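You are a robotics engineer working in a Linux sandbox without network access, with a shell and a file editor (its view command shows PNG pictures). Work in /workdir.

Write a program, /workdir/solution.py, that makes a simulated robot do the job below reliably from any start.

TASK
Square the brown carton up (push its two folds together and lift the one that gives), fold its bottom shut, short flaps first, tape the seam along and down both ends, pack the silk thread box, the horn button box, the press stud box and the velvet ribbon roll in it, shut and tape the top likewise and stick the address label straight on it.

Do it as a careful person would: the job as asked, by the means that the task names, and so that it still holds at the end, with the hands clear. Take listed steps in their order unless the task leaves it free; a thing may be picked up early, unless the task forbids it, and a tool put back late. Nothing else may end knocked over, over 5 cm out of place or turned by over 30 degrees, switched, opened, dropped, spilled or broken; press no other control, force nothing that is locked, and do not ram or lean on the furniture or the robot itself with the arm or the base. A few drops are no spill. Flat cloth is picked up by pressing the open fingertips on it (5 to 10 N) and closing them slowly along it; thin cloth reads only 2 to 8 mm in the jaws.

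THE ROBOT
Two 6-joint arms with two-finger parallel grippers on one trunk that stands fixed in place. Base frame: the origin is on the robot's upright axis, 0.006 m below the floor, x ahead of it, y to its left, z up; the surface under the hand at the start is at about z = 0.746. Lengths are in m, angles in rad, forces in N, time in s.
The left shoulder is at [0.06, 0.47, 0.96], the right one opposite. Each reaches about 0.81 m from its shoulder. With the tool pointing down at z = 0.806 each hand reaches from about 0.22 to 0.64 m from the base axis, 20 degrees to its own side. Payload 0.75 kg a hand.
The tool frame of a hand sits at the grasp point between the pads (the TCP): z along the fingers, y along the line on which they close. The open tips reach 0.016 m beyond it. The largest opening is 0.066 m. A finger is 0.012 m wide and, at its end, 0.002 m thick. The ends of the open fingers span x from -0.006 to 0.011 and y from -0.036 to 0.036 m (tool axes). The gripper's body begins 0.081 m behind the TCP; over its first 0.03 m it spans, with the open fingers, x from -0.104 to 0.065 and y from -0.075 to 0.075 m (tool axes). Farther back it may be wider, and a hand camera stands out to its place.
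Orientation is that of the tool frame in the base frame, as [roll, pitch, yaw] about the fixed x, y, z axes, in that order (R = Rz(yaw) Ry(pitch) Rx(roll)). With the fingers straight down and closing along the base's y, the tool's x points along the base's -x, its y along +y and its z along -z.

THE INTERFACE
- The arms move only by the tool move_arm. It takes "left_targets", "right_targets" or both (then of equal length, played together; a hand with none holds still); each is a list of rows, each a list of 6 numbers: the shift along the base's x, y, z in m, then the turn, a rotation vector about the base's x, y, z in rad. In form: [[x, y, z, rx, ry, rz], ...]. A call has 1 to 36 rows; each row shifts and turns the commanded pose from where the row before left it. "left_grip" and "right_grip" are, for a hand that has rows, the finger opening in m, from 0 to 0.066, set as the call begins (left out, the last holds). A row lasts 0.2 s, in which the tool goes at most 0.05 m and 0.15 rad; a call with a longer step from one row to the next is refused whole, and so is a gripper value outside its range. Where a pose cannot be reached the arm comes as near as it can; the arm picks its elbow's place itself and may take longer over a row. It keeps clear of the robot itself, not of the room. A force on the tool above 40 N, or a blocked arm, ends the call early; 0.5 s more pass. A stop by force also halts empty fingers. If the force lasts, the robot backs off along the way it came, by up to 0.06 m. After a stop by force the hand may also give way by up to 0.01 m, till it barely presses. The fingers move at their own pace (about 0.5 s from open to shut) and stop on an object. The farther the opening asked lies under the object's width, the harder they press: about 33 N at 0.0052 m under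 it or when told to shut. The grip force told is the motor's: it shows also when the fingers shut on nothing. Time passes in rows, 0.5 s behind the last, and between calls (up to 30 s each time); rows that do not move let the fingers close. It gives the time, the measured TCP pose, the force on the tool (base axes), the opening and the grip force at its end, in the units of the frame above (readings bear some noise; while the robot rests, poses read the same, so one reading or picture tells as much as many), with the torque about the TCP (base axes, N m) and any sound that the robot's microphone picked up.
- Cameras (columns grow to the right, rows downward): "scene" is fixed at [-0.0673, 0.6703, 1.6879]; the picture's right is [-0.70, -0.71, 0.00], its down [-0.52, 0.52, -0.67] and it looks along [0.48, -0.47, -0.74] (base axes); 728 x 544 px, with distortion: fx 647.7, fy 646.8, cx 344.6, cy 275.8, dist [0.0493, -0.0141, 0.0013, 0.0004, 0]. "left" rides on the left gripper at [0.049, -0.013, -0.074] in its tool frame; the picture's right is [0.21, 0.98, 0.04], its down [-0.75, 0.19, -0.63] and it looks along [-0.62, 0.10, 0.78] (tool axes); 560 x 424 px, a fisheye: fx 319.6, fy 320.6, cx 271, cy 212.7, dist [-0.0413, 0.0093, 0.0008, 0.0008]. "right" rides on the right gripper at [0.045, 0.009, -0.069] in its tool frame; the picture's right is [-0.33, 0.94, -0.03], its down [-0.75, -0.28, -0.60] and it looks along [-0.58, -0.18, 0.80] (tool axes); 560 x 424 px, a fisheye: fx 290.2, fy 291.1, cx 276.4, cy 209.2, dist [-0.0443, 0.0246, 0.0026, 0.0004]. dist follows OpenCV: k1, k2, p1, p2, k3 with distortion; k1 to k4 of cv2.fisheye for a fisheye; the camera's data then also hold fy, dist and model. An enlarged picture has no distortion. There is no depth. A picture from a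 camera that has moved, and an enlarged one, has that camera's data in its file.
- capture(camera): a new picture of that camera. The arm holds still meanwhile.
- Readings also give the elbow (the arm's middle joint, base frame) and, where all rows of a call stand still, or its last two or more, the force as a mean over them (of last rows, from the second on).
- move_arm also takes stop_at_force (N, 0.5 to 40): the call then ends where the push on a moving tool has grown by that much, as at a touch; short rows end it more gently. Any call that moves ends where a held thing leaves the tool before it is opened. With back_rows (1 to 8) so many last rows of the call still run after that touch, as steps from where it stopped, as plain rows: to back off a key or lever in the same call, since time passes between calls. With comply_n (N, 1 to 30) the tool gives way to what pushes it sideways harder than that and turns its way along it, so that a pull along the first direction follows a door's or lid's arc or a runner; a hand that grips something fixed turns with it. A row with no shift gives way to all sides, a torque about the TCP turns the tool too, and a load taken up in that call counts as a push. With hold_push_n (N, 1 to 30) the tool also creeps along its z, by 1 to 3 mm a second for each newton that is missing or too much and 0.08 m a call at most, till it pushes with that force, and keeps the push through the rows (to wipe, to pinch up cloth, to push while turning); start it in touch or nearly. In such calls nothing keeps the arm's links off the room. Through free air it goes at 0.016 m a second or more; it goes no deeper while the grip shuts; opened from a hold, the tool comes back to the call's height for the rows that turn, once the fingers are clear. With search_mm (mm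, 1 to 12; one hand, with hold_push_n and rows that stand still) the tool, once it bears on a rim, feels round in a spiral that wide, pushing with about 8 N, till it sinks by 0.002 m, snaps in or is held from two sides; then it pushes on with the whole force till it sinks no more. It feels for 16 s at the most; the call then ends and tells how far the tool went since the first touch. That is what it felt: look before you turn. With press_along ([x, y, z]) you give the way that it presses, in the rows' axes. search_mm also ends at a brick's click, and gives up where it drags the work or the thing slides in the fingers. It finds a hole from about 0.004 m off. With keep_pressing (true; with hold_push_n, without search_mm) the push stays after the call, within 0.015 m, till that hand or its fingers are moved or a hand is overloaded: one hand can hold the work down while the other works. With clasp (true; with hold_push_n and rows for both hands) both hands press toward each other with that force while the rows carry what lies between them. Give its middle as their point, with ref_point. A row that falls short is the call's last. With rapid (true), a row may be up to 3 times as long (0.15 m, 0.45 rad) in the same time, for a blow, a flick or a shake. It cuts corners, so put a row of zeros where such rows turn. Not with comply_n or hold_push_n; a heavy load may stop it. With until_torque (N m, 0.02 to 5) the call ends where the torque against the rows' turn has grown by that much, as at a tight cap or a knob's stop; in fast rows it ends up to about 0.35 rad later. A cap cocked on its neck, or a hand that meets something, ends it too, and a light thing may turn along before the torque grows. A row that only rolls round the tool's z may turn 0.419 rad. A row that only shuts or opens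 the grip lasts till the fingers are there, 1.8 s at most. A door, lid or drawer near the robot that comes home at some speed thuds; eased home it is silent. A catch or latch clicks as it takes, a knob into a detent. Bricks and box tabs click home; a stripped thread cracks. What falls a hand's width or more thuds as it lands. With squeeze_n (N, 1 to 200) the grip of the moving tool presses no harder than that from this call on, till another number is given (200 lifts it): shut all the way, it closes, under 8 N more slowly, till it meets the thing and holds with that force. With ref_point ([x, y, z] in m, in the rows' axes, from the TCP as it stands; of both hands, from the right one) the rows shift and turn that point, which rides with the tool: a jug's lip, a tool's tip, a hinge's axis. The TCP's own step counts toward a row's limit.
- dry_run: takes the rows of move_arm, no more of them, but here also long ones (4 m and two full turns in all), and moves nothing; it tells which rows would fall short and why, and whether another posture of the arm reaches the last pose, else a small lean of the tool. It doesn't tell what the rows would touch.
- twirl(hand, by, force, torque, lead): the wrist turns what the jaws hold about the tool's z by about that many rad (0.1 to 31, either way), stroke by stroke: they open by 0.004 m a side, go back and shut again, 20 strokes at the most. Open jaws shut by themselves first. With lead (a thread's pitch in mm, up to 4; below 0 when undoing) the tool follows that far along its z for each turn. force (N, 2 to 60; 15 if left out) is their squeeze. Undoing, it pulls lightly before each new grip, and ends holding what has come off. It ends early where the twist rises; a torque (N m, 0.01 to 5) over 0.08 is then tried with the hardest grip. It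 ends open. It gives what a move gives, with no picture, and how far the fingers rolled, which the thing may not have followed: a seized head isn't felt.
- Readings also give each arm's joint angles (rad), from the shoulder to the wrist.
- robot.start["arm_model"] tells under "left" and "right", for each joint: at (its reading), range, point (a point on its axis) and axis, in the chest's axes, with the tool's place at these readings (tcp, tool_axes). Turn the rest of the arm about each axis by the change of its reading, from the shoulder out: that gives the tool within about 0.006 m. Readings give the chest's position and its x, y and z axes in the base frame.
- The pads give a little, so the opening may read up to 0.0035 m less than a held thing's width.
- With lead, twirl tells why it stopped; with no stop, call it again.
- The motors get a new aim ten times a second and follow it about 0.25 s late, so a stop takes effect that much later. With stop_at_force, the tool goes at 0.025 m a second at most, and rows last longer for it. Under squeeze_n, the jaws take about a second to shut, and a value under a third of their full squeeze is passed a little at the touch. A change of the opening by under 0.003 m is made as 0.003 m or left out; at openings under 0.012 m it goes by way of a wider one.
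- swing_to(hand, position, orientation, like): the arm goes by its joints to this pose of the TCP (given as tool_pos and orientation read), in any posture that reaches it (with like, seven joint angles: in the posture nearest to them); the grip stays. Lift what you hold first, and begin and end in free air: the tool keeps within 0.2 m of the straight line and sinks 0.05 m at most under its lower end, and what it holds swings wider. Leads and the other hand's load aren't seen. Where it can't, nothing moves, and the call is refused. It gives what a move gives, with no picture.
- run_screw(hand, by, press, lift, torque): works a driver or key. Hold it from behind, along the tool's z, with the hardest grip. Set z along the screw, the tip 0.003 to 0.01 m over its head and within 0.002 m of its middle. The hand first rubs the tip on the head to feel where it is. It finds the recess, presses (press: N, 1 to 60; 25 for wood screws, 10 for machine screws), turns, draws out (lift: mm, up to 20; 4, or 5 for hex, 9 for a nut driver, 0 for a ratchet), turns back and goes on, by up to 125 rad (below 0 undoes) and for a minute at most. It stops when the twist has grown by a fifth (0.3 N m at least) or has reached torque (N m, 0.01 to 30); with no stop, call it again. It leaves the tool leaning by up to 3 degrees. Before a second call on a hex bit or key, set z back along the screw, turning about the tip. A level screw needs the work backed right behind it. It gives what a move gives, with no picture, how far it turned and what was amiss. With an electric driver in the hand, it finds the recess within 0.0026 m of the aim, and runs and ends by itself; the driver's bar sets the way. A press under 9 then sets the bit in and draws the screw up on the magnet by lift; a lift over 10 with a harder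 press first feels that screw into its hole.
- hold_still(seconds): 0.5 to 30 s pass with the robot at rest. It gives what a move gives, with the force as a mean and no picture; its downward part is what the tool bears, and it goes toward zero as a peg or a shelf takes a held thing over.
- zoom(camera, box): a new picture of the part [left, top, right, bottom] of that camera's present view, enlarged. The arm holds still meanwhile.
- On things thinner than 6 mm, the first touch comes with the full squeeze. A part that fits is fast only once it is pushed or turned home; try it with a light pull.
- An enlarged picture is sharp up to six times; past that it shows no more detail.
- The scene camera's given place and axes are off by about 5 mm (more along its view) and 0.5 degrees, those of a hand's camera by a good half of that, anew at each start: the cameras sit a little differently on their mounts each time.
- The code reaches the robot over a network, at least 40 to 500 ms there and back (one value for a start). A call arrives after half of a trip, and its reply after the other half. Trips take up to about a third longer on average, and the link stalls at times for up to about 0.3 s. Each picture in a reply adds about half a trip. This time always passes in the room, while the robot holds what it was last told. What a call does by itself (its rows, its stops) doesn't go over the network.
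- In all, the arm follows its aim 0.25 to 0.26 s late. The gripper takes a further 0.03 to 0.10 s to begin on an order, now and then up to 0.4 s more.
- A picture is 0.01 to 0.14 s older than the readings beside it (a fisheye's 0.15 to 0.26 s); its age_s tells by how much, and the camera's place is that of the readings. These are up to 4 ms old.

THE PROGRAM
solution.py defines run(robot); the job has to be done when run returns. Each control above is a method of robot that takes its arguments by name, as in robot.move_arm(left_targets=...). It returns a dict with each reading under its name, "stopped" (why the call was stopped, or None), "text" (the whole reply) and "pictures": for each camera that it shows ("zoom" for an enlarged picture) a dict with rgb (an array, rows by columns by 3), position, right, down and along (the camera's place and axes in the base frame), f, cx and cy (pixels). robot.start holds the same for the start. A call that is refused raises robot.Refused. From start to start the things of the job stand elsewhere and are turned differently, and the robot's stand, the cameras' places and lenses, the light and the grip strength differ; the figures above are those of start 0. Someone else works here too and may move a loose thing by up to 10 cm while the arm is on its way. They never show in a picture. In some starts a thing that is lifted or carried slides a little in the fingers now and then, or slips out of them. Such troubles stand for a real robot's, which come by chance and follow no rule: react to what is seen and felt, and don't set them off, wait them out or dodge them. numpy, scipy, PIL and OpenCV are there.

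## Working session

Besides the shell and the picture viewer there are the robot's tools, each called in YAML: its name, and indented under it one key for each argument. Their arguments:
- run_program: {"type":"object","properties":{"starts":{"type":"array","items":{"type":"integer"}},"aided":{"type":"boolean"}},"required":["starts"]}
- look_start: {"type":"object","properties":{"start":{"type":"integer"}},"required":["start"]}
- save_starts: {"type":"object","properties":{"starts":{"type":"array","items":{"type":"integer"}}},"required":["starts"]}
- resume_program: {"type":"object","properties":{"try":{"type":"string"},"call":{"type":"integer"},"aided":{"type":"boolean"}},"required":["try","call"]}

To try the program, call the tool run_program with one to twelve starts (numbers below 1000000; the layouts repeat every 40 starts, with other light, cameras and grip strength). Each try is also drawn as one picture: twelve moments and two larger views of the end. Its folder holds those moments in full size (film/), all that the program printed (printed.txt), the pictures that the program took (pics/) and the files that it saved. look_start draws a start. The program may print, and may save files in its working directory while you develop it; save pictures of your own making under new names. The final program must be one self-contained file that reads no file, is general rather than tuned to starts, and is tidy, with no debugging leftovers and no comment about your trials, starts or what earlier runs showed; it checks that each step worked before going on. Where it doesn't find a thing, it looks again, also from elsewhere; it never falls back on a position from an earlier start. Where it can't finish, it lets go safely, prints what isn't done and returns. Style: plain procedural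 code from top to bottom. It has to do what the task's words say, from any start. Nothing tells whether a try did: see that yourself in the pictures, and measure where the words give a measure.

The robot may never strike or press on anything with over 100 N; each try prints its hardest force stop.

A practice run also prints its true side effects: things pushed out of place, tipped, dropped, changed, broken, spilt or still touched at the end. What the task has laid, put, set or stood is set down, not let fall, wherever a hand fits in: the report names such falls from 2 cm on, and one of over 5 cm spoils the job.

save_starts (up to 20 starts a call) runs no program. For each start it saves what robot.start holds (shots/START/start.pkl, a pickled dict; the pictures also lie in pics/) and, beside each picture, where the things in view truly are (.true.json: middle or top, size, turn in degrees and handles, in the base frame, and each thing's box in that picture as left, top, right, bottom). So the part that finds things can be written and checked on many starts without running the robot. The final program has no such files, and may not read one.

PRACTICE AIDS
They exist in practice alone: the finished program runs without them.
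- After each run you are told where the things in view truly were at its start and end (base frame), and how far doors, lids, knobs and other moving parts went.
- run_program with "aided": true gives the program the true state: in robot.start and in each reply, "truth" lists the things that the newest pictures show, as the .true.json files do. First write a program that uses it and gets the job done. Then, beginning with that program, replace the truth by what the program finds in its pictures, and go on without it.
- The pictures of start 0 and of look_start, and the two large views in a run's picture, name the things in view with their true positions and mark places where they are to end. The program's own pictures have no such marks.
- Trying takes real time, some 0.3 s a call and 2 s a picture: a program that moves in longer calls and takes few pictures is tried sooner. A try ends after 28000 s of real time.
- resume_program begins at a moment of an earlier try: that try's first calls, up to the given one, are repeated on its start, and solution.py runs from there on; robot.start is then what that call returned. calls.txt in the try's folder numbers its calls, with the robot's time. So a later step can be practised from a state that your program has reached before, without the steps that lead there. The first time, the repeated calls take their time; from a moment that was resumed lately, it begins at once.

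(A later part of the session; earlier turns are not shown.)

View /workdir/pics/m.png

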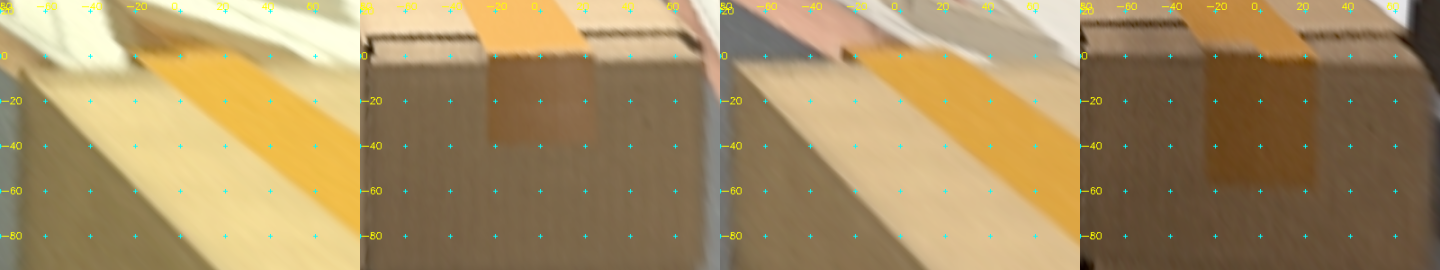

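```bash
cd /workdir && wc -l src/*.py && cat src/5_job.py
```

```text
   275 src/1_arm.py
   225 src/2_room.py
    74 src/3_things.py
   561 src/4_sight.py
  1137 src/5_job.py
  2272 total


# ---------------------------------------------------------------- picking and putting

def is_shut():
    """Whether the long flaps lie down. If so, all four are taken to lie flat, as the tape's edges mislead the cameras."""
    if min(S["flaps"][::2]) > 63:
        note_flaps(dict.fromkeys(range(4), 90))
    return min(S["flaps"][::2]) > 63


def see_carton():
    rest("right", "left")
    find_carton(*SIDES)


def dragging(p, m, places):
    """The poses of a hand that goes along with the carton from the first of its places through the others."""
    o, k = places[0]
    return [(c + axes @ k.T @ (p - o), axes @ k.T @ m) for c, axes in places]


def slide(spot, places):
    """Press the right hand's open fingertips on a spot of the carton, and drag it through places and,
    as it lags, a little beyond."""
    def ways():
        for tilt, roll in product((10, 25, 40, -5), (0, 180)):
            way = dragging(spot, tool(tilt, heading_of(spot - SHOULDER["right"]), roll), places)
            (p, m), by = way[-1], way[-1][0] - spot
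            beyond = p + by * 0.01 / max(0.01, np.linalg.norm(by)), rot(0.3 * rotvec(m @ way[0][1].T)) @ m
            pressed = [(np.r_[p[:2], pushing("right", p, m, -Z * 8)[0][2]], m) for p, m in (*way, beyond)]
            yield [(spot + Z * 0.03, way[0][1]), *pressed, (p + Z * 0.03, m)]

    way = choose("slide the carton", ways(), lambda way: margin("right", way, 0.066, touch=("board",), skip=CARTON))
    travel("right", way, 0.066)
    settle("right")
    move(right=way[1:], step=0.008, turn=0.04)


def tow(places):
    """Take the open carton by a flap, and drag it through places."""
    def ways():
        for i, *option in product((2, 3, 1, 0), (0, 0.04, -0.04), (0, 25, -25, 50, -50), (1, -1)):
            start, at, *_ = pinch_way(i, option, 0)
            yield [start, *dragging(*at, places)], FLAPS[i]

    way, _ = choose("drag the carton", ways(), lambda both: min(postures("right", both[0])[0], margin("right", both[0][:2], 0.036, skip=both[1:])))
    pinch({"right": way})
    move(right=way[2:], step=0.008, turn=0.04)
    release({"right": way})


def centre_carton():
    """Find the standing carton, and bring it back to the work place if it has strayed."""
    for _ in range(3):
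        see_carton()
        (c, k), (goal, axes) = S["carton"], S["place"]
        if np.linalg.norm((c - goal)[:2]) < 0.03 and abs(heading_of(k[:, 0] @ axes)) < 8:
            return
        places = [(c, k), (np.r_[goal[:2], c[2]], axes)]
        if is_shut():
            slide(c + Z * LID, places)
        elif min(S["flaps"]) < 40:
            tow(places)
        else:
            return
        note_carton(*places[-1], S["flaps"], S["shear"])
    see_carton()


def nip(side):
    """Shut the jaws on a flap."""
    if grip(side, 0.0, squeeze_n=200) < 0.0008:
        raise Trouble("a flap was missed")


def grasps(name, most=90):
    """Poses in which to take one of the goods, the upright ones first; most limits their lean."""
    c, k, half = S["room"][name][0]
    turns = range(0, 360, 30) if "roll" in name else (0, 180)
    leans = sorted((abs(pitch) + 2 * abs(bank), pitch, bank) for pitch, bank in product(range(-40, 41, 10), range(-24, 25, 8)))
    for (_, pitch, bank), turn in product([lean for lean in leans if lean[0] <= most], turns):
        m = k @ spin(Z, turn) @ spin(X, bank) @ spin(Y, 180 + pitch)
        yield c + Z * (half[2] - 0.007) + m[:, 2] * (0.007 + half[1] * math.sin(abs(bank) * DEG) / 2), m


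def in_jaws(name, at):
    """The block of one of the goods once the jaws have squared it to themselves."""
    c, k, half = S["room"][name][0]
    across = at[1][:, 1]
    along = unit(np.cross(across, Z))
    return c, np.column_stack([along, across, np.cross(along, across)]), half


def from_above(p, m):
    return [(p - m[:, 2] * 0.03 + Z * 0.04, m), (p - m[:, 2] * 0.03, m), (p, m)]


def grasp_margin(side, name, at):
    way = from_above(*at)
    lifted = [(c + p - at[0], k, half) for c, k, half in S["room"].get(name, []) for p, _ in way]
    return min(margin(side, way, 0.066, touch=("board", name)), apart(lifted, blocks_but("board", "walls", "feeder", *GOODS)))


def handy(side, name, most=90):
    return any(grasp_margin(side, name, at) > 0.008 for at in grasps(name, most))


def lowered(side, spot, m):
    """The pose, with these tool axes, in which what the hand holds comes down on a spot."""
    c, k, half = S["held"][side][0]
    return spot + Z * (np.abs((m @ k)[2]) @ half) - m @ c, m


def pick(side, name):
    """Take one of the goods, looking at it again from just above."""
    for _ in range(4):
        at = choose(f"take the {name}", grasps(name), lambda at: grasp_margin(side, name, at), 0.008)
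        travel(side, from_above(*at), 0.066)
        before = S["room"][name][0]
        find_good(name, side)
        c, k, half = S["room"][name][0]
        if np.linalg.norm(c - before[0]) > 0.015:
            continue
        at = min(grasps(name), key=lambda new: np.abs(new[1] - at[1]).sum())
        go(side, *from_above(*at)[1])
        settle(side)
        go(side, *at, step=0.008)
        if abs(grip(side, 0.0, squeeze_n=12) - 2 * half[1]) < 0.008:
            hold(side, name, [in_jaws(name, at)], at)
            del S["room"][name]
            return move(**{side: from_above(*at)[1::-1]}, step=0.012)
        grip(side, 0.066)
        go(side, *from_above(*at)[0])
    raise Trouble(f"the {name} can't be gripped")


def let_go(side, name):
    """Open the jaws a little, and note that what they held now stands under them."""
    c, k, half = moved(S["held"][side], *pose(side))[0]
    hold(side)
    S["room"][name] = [(ground(c) + Z * half[2], spin(Z, heading_of(k[:, 0])), half)]
    grip(side, min(0.066, width(side) + 0.012))


def free_places(name, half, spots, tests):
    """The spots and axes where one of the goods would lie free and pass a test, those for the earlier tests first."""
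    for suits, spot, turn in product(tests, spots, range(0, 180, 30)):
        room = S["room"]
        S["room"] = {**room, name: [(spot + Z * half[2], spin(Z, turn), half)]}
        fits = apart(S["room"][name], blocks_but(name, "board")) > 0.02 and suits()
        S["room"] = room
        if fits:
            yield spot, spin(Z, turn)


def set_down(side, name, spots, *tests):
    """Put what a hand holds on the first of these spots where it passes a test."""
    _, axes, half = S["held"][side][0]
    leans = sorted(product(range(-20, 21, 10), repeat=2), key=np.linalg.norm)[:21]
    options = (lowered(side, spot, k @ spin(Z, back) @ spin(X, bank) @ spin(Y, pitch) @ axes.T)
               for spot, k in free_places(name, half, spots, tests) for (pitch, bank), back in product(leans, (0, 180)))
    p, m = choose(f"set the {name} down", options, lambda at: grasp_margin(side, name, at), 0.008)
    travel(side, [(p + Z * 0.05, m), (p, m)])
    go(side, p - Z * 0.002, step=0.01)
    let_go(side, name)
    move(**{side: from_above(p, m)[1::-1]}, step=0.015)


def board_spots(cost, step=0.02):
    """Places all over the board and on the table by its left end, the cheapest first."""
    o, b = S["board"]
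    return sorted((ground(o + b @ [x, y, 0]) for x, y in product(np.arange(-0.145, 0.15, step), [*np.arange(-0.385, 0.4, step), 0.49])), key=cost)


def hand_over(side, name):
    """Bring one of the goods to where the other hand can take it; others that take up that place are moved first."""
    def reach(good):
        return np.linalg.norm((S["room"][good][0][0] - SHOULDER["right"])[:2])

    spots = board_spots(lambda p: max(np.linalg.norm(p - SHOULDER[side]) - 0.03, np.linalg.norm(p - SHOULDER[other(side)])))[:250]
    tests = [lambda most=most: handy(other(side), name, most) and handy(side, name, most) for most in (16, 36)]
    for good in sorted(set(GOODS) & set(S["room"]) - {name}, key=reach):
        if not any(free_places(name, S["room"][name][0][2], spots, tests)) and handy("left", good):
            move_aside(good, lambda: reach(good) > 0.73, lambda: reach(good) > 0.66)
    pick(side, name)
    set_down(side, name, spots, *tests)
    rest(side)


def move_aside(name, *tests):
    """Put one of the goods where it is not in the way."""
    if not handy("left", name):
        hand_over("right", name)
    was = S["room"][name][0][0]
    pick("left", name)
    set_down("left", name, board_spots(lambda p: np.linalg.norm(p - was) + 0.8 * np.linalg.norm(p - SHOULDER["left"])), *tests)


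# ---------------------------------------------------------------- squaring up

def fold_shifts(angle, front):
    """How far the left and the right fold have moved once the carton is opened to an angle
    and its lower long wall is raised to another."""
    end, front = (angle - front) * DEG, front * DEG
    return (np.array([0, 0, 0.21 * math.sin(front)]),
            np.array([0, 0.36 - 0.21 * math.cos(front) - 0.15 * math.cos(end), 0.15 * math.sin(end) - 0.0055]))


def left_fold_way(flat, option):
    """The left hand's poses: over its fold, beside it, on the board, pushing, lifted, and leaning away."""
    o, k = flat
    x, tilt, turn, roll = option
    return [(o + k @ [x, y, z], k @ tool(lean, -90 + turn, roll)) for y, z, lean in (
        (0.04, 0.09, tilt), (0.016, 0.02, tilt), (0.016, 0, tilt), (-0.008, 0, tilt), (-0.004, 0.2, tilt),
        (0.04, 0.13, 38), (0.03, 0.05, 44))]


def left_fold_margin(flat, option, skip=()):
    return margin("left", left_fold_way(flat, option), touch=("board", "walls"), skip=skip)


def left_fold_options(tilt):
    return [(x, tilt, turn, roll) for turn, x, roll in product((0, 15, -15, 30), (-0.025, 0, -0.04, 0.025), (180, 0))]


def right_fold_ways(o, k):
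    """Ways for the right hand: over its fold, on the board, and lifting."""
    for tilt, turn, x, roll in product((25, 20, 30), (0, -15, 15, -30), (-0.025, -0.04), (180, 0)):
        lifted = [Y * 0.016 + fold_shifts(*angles)[1] for angles in ((60, 10), (137, 66))]
        yield [(o + k @ (by + [x, -0.378, 0]), k @ tool(tilt, 90 + turn, roll)) for by in (Z * 0.09, Z * 0, *lifted)]


def right_fold_margin(way):
    return margin("right", way, touch=("board",), skip=("walls", *GOODS))


def opened(o, k):
    """The middle and axes of the flat carton once it is squared up."""
    return o + k @ [0, -HALF[1], HALF[0] + CARD / 2], k @ spin(Y, -90)


def standing_ways(c, k, shear):
    """Ways for the right hand to the lying carton's upper bottom flap, and with it to over the work place."""
    goal, goal_axes = S["place"]
    turn = rotvec(goal_axes @ k.T)
    p = c + k @ [HALF[0] * math.cos(shear * DEG), 0, HINGE[0] + FLAP - 0.02]
    for pitch, yaw, sign in product((9, 18), (0, 15, 30, -15), (1, -1)):
        z = k @ spin(X, yaw) @ spin(Y, pitch) @ -Z
        m = frame(z, sign * np.cross(z, Z))
        way = [(p - z * 0.045, m), (p, m)]
        for part in np.linspace(0, 1, 10):
            turned = rot(turn * part)
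            middle = c + (goal - goal_axes[:, 1] * 0.03 - c) * part
            middle[2] = S["board"][0][2] + np.abs(turned @ k)[2] @ tube_block(c, k)[2] + 0.03
            way.append((middle + turned @ (p - c), turned @ frame(z * [1, 1, 0], m[:, 0])))
        over, m = way[-1]
        yield way + [(over + goal_axes[:, 1] * 0.03 + Z * 0.005, spin(goal_axes[:, 1], -12) @ m)]


def standing_margin(way):
    return margin("right", way, 0.04, skip=("walls",))


def flat_place():
    """Where the flat carton lies, if it can be squared up there; else the nearest place where it can with some to spare.
    Also gives the left hand's tilt: the more it tilts, the higher it meets the fold and the harder it has to push."""
    def suits(*flat):
        return (apart([block(*flat, (-126, -362, 0), (126, 0, 150))], STAND + S["room"]["feeder"] + S["room"]["gun"]) > 0.015
                and any(left_fold_margin(flat, option, GOODS) > 0.008 for option in left_fold_options(tilt))
                and any(right_fold_margin(way) > 0.005 for way in right_fold_ways(*flat))
                and any(standing_margin(way) > 0.003 for way in standing_ways(*opened(*flat), 0)))

    o, b = S["board"]
    places = [(o + b @ [x, y, 0], b @ spin(Z, turn)) for x, y, turn in
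              product(np.arange(-0.12, 0.05, 0.015), np.arange(0.12, 0.35, 0.015), (0, 8, -8, 16))]
    places.sort(key=lambda at: np.linalg.norm(at[0] - S["flat"][0]) + 0.1 * np.linalg.norm(at[1] - S["flat"][1]))
    for tilt in (23, 26, 30):
        if suits(*S["flat"]):
            return S["flat"], tilt
        for p, k in places:
            if all(suits(p + k @ by * 0.012, k) for by in (X - Y, Y, -X, 0 * X)):
                return (p, k), tilt
    raise Trouble("there is no place to square the carton up")


def flat_way(goal):
    """Places of the flat carton on its way to a goal. It passes the feeder on the near side."""
    (o, k), x = S["flat"], S["board"][1][:, 0]
    return [(o, k), (o + x * min((goal[0] - o) @ x, 0), goal[1]), goal]


def make_room(goal, tilt):
    """Move goods that are in the way of the flat carton, of the left hand at its fold, or of the work place."""
    def in_way(option):
        return [name for name in GOODS if left_fold_margin(goal, option, set(GOODS) - {name}) < 0.006]

    def off_way(name, gap=0.035):
        return apart(S["room"][name], [tube_block(*S["place"])]) > gap and apart(S["room"][name], [flat_block(*at) for at in way]) > 0.012

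    way = flat_way(goal) if goal is not S["flat"] else []
    option = min((option for option in left_fold_options(tilt) if left_fold_margin(goal, option, GOODS) > 0.008), key=lambda option: len(in_way(option)))
    hand = arm_blocks("left", posture("left", *left_fold_way(goal, option)[2]), 0)
    for name in GOODS:
        if name in in_way(option) or not off_way(name):
            move_aside(name, lambda: off_way(name, 0.06) and apart(S["room"][name], hand) > 0.02
                       and left_fold_margin(goal, option, set(S["room"]) - {name}) > 0.008)


def square_up(tilt):
    """Push the two folds together, lift the right one and crease the walls beyond square.
    The fingertips have to meet the folds halfway up: the left ones do so from the board, the right ones from just above it."""
    o, k = flat = S["flat"]
    y = k[:, 1]
    option = choose("reach the left fold", left_fold_options(tilt), lambda option: left_fold_margin(flat, option), 0.01)
    ways = {"left": left_fold_way(flat, option),
            "right": choose("reach the right fold", right_fold_ways(o, k), right_fold_margin, 0.01)}
    (left, left_axes), (right, right_axes), away = ways["left"][2], ways["right"][1], ways["left"][-1]
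    for side in SIDES:
        travel(side, ways[side], 0.0)
    find_flat()
    if np.linalg.norm(S["flat"][0] - o) > 0.008 or np.linalg.norm(aim("right")[0] - right) > 0.1:
        raise Trouble("the flat carton has been moved")
    move([(left + Z * 0.02, left_axes)], [(right + Z * 0.02, right_axes)])
< truncated lines 332-760 >
...5, 50, lean), (0, 70, -10), (-end, 70, 0), step=0.02)
    unpin("left")


# ---------------------------------------------------------------- turning over and packing

def turning_way(option):
    """The right hand's poses to pinch the lower near flap, to roll the carton over and to let it down."""
    yaw, tilt = option
    c, k = S["carton"]
    floor = S["board"][0][2]
    middle, _, half = closed_block(c, k)
    spot = np.array([-HALF[0], 0.022 - HALF[1], -0.102])
    p, m = c + k @ spot, k @ tool(tilt, 90, 0)
    pinching = [(p - k[:, 1] * 0.05 + Z * 0.03, m), (p - k[:, 1] * 0.045, m), (p, m)]
    lowering = []
    for part in np.linspace(1, 0, 7):
        level = spin(Z, yaw * part) @ S["place"][1]
        edge = np.r_[S["place"][0][:2], floor - 0.005] + level[:, 1] * (HALF[1] - 0.012)
        lowering.append((edge + level @ spin(X, (tilt - 90) * part) @ (spot * [-1, 1, -1] + [0, -HALF[1], LID]),
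                         level @ tool(45 + 45 * part, 90, 180)))
    goal = lowering[0][0] - lowering[0][1] @ m.T @ (p - middle)
    rolling = []
    for part in np.linspace(0, 1, 13):
        heading = np.interp(part, [0, 1], [heading_of(m[:, 2]), heading_of(lowering[0][1][:, 2])])
        turned = tool(min(90, tilt + 60 * part), heading, 180 * part)
        centre = middle + (goal - middle) * part
        centre[2] = floor + np.abs((turned @ m.T @ k)[2]) @ half + 0.04
        rolling.append((centre + turned @ m.T @ (p - middle), turned))
    return pinching, rolling, lowering


def lifted_off(p, m):
    return p + Z * 0.06, tool(30, heading_of(m[:, 2]), 180)


def turning_margin(option):
    pinching, rolling, lowering = turning_way(option)
    bare = margin("right", [*pinching, *rolling, *lowering, lifted_off(*lowering[-1])], 0.02, skip=CARTON)
    hold("right", "carton", [closed_block(*S["carton"])], pinching[-1])
    laden = margin("right", rolling, skip=CARTON)
    hold("right")
    return min(bare, laden)


def turn_over():
    """Pinch the right end of the lower near flap while the left hand holds the carton, roll the carton over
    onto its left edge, and let it swivel down in the pinch."""
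    c, k = S["carton"]
    option = choose("turn the carton over", product((-15, -30, 0, -45), (55, 50, 45)), turning_margin, 0.008)
    pinching, rolling, lowering = turning_way(option)
    travel("right", pinching + rolling + lowering, 0.036)
    hold_down(([(c + k @ [-0.055, y, LID + z], m) for z in (0.03, 0)] for y, (_, m) in
               product((0.03, 0.06, 0.08), slanting((-90, -110, -70, -130)))), 0.0, resting("right"), 7)
    go("right", *pinching[1])
    settle("right")
    go("right", *pushing("right", *pinching[2], k[:, 1] * 5), step=0.008)
    if np.linalg.norm(pose("right")[0] - pinching[2][0]) > 0.012:
        go("right", *pinching[1], step=0.008)
        raise Trouble("the lower flap doesn't give way")
    nip("right")
    go("right", *pinching[2])
    unpin("left")
    rest("left")
    hold("right", "carton")
    move(right=rolling + lowering[:1], step=0.015)
    hold("right")
    move(right=lowering, step=0.008)
    grip("right", 0.02)
    go("right", *lifted_off(*lowering[-1]), step=0.015)
    note_carton(np.r_[S["place"][0][:2], S["board"][0][2] + LID], S["place"][1], [0, 0, 0, 10])
    S["taped"] = False


def open_up():
    """Crease all four flaps outward, so that a hand will fit inside."""
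    index = {"left": 0, "right": 2}

    def way(side, option, part=1.0):
        return pinch_way(index[side], option[1:], option[0] * part)

    centre_carton()
    if max(S["flaps"][::2]) > -15:
        options = {"left": product((-65, -58, -50), (0.03, 0.05, 0.01, -0.01), (40, 30, 50, 20), (1, -1)),
                   "right": product((-65, -58), (0, -0.03, 0.03), (-30, -40, -50, -15), (1, -1))}
        plan = choose_pair("open the long flaps", options, way,
                           lambda side, option: margin(side, way(side, option), 0.02, skip=[FLAPS[index[side]]]), 0.036, 0.008)
        ways = {side: way(side, plan[side]) for side in SIDES}
        pinch(ways)
        move(**{side: ways[side][2:] for side in SIDES}, turn=0.07)
        wait(6)
        release({side: way(side, plan[side], 0.55) for side in SIDES})
        note_flaps({index[side]: plan[side][0] / 2 for side in SIDES})
        centre_carton()
    if max(S["flaps"][1::2]) > -15:
        bend_short_flaps(-55)
        centre_carton()
    if max(S["flaps"]) > -10:
        raise Trouble("the top flaps don't stay open")


def fetch(name):
    """Get one of the goods into the right hand."""
    find_goods()
    if not handy("right", name, 26) and (handy("left", name) or not handy("right", name)):
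        hand_over("left", name)
    pick("right", name)


def pack(name, across, along):
    """Set one of the goods down in a quarter of the carton, the hand leaning toward the middle."""
    rest("right")
    find_carton("right")
    fetch(name)
    c, k = S["carton"]

    def way(option):
        y, m = option
        p, m = lowered("right", c + k @ [across * 0.035, along * y, 2 * CARD - LID], m)
        return [(p - k[:, 1] * along * back + Z * up, m) for back, up in ((0.015, 0.19), (0.015, 0.09), (0.005, 0.05), (0, 0.015), (0, 0))]

    options = [(y, k @ spin(Y, -across * bank) @ spin(X, along * pitch) @ spin(Z, turn) @ S["held"]["right"][0][1].T)
               for y, pitch, bank, turn in product((0.044, 0.04), (10, 5, 15, 0, 20, -8, -16), (15, 12, 18, 21), (90, -90))]
    poses = way(choose(f"pack the {name}", options,
                       lambda option: margin("right", way(option), width("right") + 0.008, touch=("board",)), 0.01, -0.004))
    travel("right", poses)
    move(right=poses[1:3], step=0.02)
    settle("right")
    move(right=poses[3:], step=0.008)
    let_go("right", name)
    del S["room"][name]
    S["packed"].append(name)
    move(right=poses[3::-1], step=0.015)


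# ---------------------------------------------------------------- the label

def peeling_way(tilt, turn, roll):
    """The left hand's poses to the label's free end, and up with it."""
    o, b = S["label"]
    p, m = o - b[:, 0] * 0.043, b @ spin(Y, tilt) @ tool(90, turn, roll)
    return [(p - m[:, 2] * 0.04 + Z * 0.05, m), (p - m[:, 2] * 0.035, m), (p, m), (p + Z * 0.04 - b[:, 0] * 0.012, m), (p + Z * 0.11, m)]


def laying_ways(turn, roll):
    """Ways for the left hand to lay the label along the seam, and to slip off it."""
    c, k = S["carton"]
    for tilt in (35, 42, 50, 28):
        m = k @ spin(Z, -90) @ spin(Y, tilt) @ tool(90, turn, roll)
        yield [(c + k @ [0, y, LID + z], m) for y, z in ((0.055, 0.11), (0.055, 0.06), (0.055, 0.016), (0.1, 0.022), (0.13, 0.07))]


def laying_margin(way):
    return margin("left", way, 0.012, touch=CARTON)


def peel_label():
    """Peel the label off its feeder with the left hand."""
    def room(option):
        return min(margin("left", peeling_way(*option), 0.024, touch=("label", "feeder")), max(map(laying_margin, laying_ways(*option[1:]))))

    centre_carton()
    watch("left", S["label"][0], 0.3)
    find_label()
    option = choose("take the label", ((tilt, turn, roll) for turn, tilt, roll in product((0, -15, 15, -30), (20, 28, 36), (90, -90))), room)
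    way = peeling_way(*option)
    travel("left", way, 0.024)
    go("left", *way[1])
    settle("left")
    go("left", *way[2], step=0.006)
    grip("left", 0.0, squeeze_n=200)
    move(left=way[3:], step=0.005)
    if label_at(*S["label"], ["right"], ("label", "feeder")) is not None:
        raise Trouble("the label has stayed on its feeder")
    S["room"]["label"], S["label grip"] = [], option[1:]
    hold("left", "label", [block(way[-1][0], S["label"][1] @ spin(Y, option[0] + 15), (0, -38, -10), (105, 38, 10))])


def stick_label():
    """Lay the label along the seam with the left hand, and press it on with the right."""
    c, k = S["carton"]

    def dab(y, m):
        return [(c + k @ [0, y, LID + z], m) for z in (0.04, -0.01, 0.04)]

    if S["load"]["left"]:
        way = choose("lay the label on", laying_ways(*S["label grip"]), laying_margin)
        travel("left", way)
        settle("left")
        move(left=way[1:3], step=0.006)
        hold("left", "label")
    m = choose("press the label on", (k @ tool(*v) for v in product((20, 30, 10), (90, 60, 120, 30), (0, 180, 90, -90))),
               lambda m: margin("right", dab(-0.01, m)[:2], touch=CARTON, beside=resting("left")))
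    travel("right", dab(-0.01, m), 0.0)
    if S["load"]["left"]:
        pin("right", c + k @ [0, -0.01, LID], m, 8)
        grip("left", 0.012)
        hold("left")
        move(left=way[3:], step=0.005)
        unpin("right")
    rest("left")
    for y in (0.015, 0.04, 0.06, -0.035):
        move(right=dab(y, m), step=0.01)
    see_carton()
    c, k = S["carton"]
    turn = label_at(c + k @ [0, 0.012, LID], k @ spin(Z, 90), SIDES, CARTON)
    if turn is None or abs(turn) > 10:
        raise Trouble("the label doesn't lie straight on the carton")


# ---------------------------------------------------------------- the steps
# Each step begins with a look, so that it can be tried again, and ends with a check.

def prepare():
    for side in SIDES:
        take_up(side)
    survey()


def take_stock():
    o, b = S["board"]
    S["gun"], S["label"] = (o + b @ [0, -0.32, 0], b @ spin(Z, 10)), (o + b @ [0.08, 0.3, 0.075], b)
    watch("left", o + b @ [0, 0.3, 0], 0.33, tilts=(0, 10, 20))
    watch("right", S["gun"][0], 0.33, tilts=(0, 10, 20))
    find_gun()
    find_label()
    find_goods()
    S["home"], S["place"] = S["gun"], work_place()


def erect():
    find_flat()
    find_goods()
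    for _ in range(4):
        goal, tilt = flat_place()
        make_room(goal, tilt)
        if goal is S["flat"]:
            break
        slide(flat_block(*S["flat"])[0] + Z * 0.006, flat_way(goal))
        rest("right")
        find_flat()
    square_up(tilt)
    rest("left", "right")
    if abs(find_lying()[2]) > 35:
        raise Trouble("the carton has sprung back")


def stand():
    if "carton" not in S:
        rest("left", "right")
        stand_up(*find_lying())


def stiffen():
    centre_carton()
    brace()


def shut_flaps():
    """Fold the upper flaps shut, and see that the left hand has a finger well on each of the long ones."""
    centre_carton()
    if is_shut():
        hold_seam()
    else:
        if min(S["flaps"][1::2]) < 45 and S["flaps"][0] < 25:
            bend_short_flaps(105)
            centre_carton()
            if min(S["flaps"][1::2]) < 35:
                raise Trouble("the short flaps don't stay in")
        fold_shut()
    rest("right")
    find_carton("right")
    (c, k), (p, m) = S["carton"], pose("left")
    tips = np.abs((p - c + np.outer([-0.034, 0.034], m[:, 1])) @ k)
    if tips[:, 0].min() < 0.012 or np.any(tips[:, 1:] > [0.099, LID + 0.012]) or not is_shut():
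        raise Trouble("the flaps aren't held flat")


def seal(aside):
    """Fold the upper flaps shut and tape them."""
    if not S["taped"]:
        shut_flaps()
        if not attempt(take_gun, hands=["right"]):
            raise Trouble("the tape gun can't be taken")
        tape()
        put_gun_back(aside)
    see_carton()
    found = np.nan
    for turn in (0, 60, 80):
        watch("right", S["carton"][0], 0.38, turn)
        found = np.fmax(found, seen_tape(look(*SIDES, at=S["carton"][0])))
        if not np.isnan(found).any():
            break
    if np.nanmin(found) < 0.1:
        S["taped"] = False
        raise Trouble("the tape has a gap")


def upend():
    centre_carton()
    turn_over()


def tidy_gun(aside):
    """See that the gun lies about this far to the right of its first place."""
    goal = gun_place(aside) if aside else S["home"]
    watch("right", S["gun"][0], 0.33)
    find_gun()
    if not gun_near(goal, 0.03, 18):
        drag_gun(goal)
    if not gun_near(goal, 0.03, 18):
        raise Trouble("the tape gun is out of its place")


STEPS = [("finding the board", prepare), ("finding the things", take_stock), ("squaring the carton up", erect),
         ("standing it up", stand), ("creasing the first flap", stiffen),
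         ("shutting and taping the bottom", seal, 0.07), ("putting the tape gun aside", tidy_gun, 0.07),
         ("turning the carton over", upend), ("opening the top", open_up),
         *((f"packing the {name}", pack, name, *place) for name, place in zip(GOODS, ((1, 1), (-1, 1), (-1, -1), (1, -1)))),
         ("shutting and taping the top", seal, 0.0), ("putting the tape gun in its place", tidy_gun, 0.0),
         ("peeling the label off", peel_label), ("sticking it on", stick_label)]


def draw_back(side):
    """Take a hand a little away from whatever it is near."""
    p, m = aim(side)
    ways = [[(p + by * part, m) for part in (0.3, 0.6, 1)] for by in (
        Z * up - m[:, 2] * back for up, back in ((0, 0), (0.03, 0.06), (0.07, 0.03), (0.1, 0), (0, 0.08), (0.18, 0)))]
    move(**{side: choose("draw back", ways, lambda way: margin(side, way[-1:], width(side)), least=-0.9)}, step=0.012)


def free_hand(side):
    """Put down what a hand holds, or note where it has dropped that, and take the hand clear. The label stays in it."""
    wait(1)
    load, gripping = S["load"][side], width(side) > 0.0008 and S["reply"][side + "_grasp_force"] > 4
    if side in S["pinned"]:
        unpin(side)
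    if load in ("gun", *GOODS) and gripping:
        draw_back(side)
        if load == "gun":
            return put_gun_back(0.0)
        return set_down(side, load, board_spots(lambda p: np.linalg.norm(p - aim(side)[0])), lambda: True)
    if load in GOODS:
        let_go(side, load)
    elif load == "gun":
        c, k, _ = moved(S["held"][side], *pose(side))[0]
        note_lying_gun(ground(c), spin(Z, heading_of(k[:, 0])))
    elif load == "carton" and gripping:
        shift(side, -Z * 0.04, step=0.006)
    if load != "label":
        hold(side)
        if gripping:
            grip(side, min(0.066, width(side) + 0.016))
    draw_back(side)


def succeeds(step, *args):
    try:
        step(*args)
        return True
    except (Trouble, S["robot"].Refused) as trouble:
        print("Trouble:", trouble)
        return False


def attempt(step, *args, hands=SIDES[::-1]):
    """Try a step a few times; after each failure the hands put down what they hold."""
    for _ in range(4):
        if succeeds(step, *args):
            return True
        if not all([any(succeeds(free_hand, side) for _ in range(4)) for side in hands]):
            break
    return False


def run(robot):
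    S.clear()
    S.update(robot=robot, reply=robot.start, room={}, load=dict.fromkeys(SIDES), held={side: [] for side in SIDES}, packed=[], pinned={}, taped=False)
    note_errors(np.zeros(42))
    for side in SIDES:
        reset_aim(side)
    for i, (_, *step) in enumerate(STEPS):
        if not attempt(*step):
            print("Not done:", ", ".join(what for what, *_ in STEPS[i:]))
            return
```

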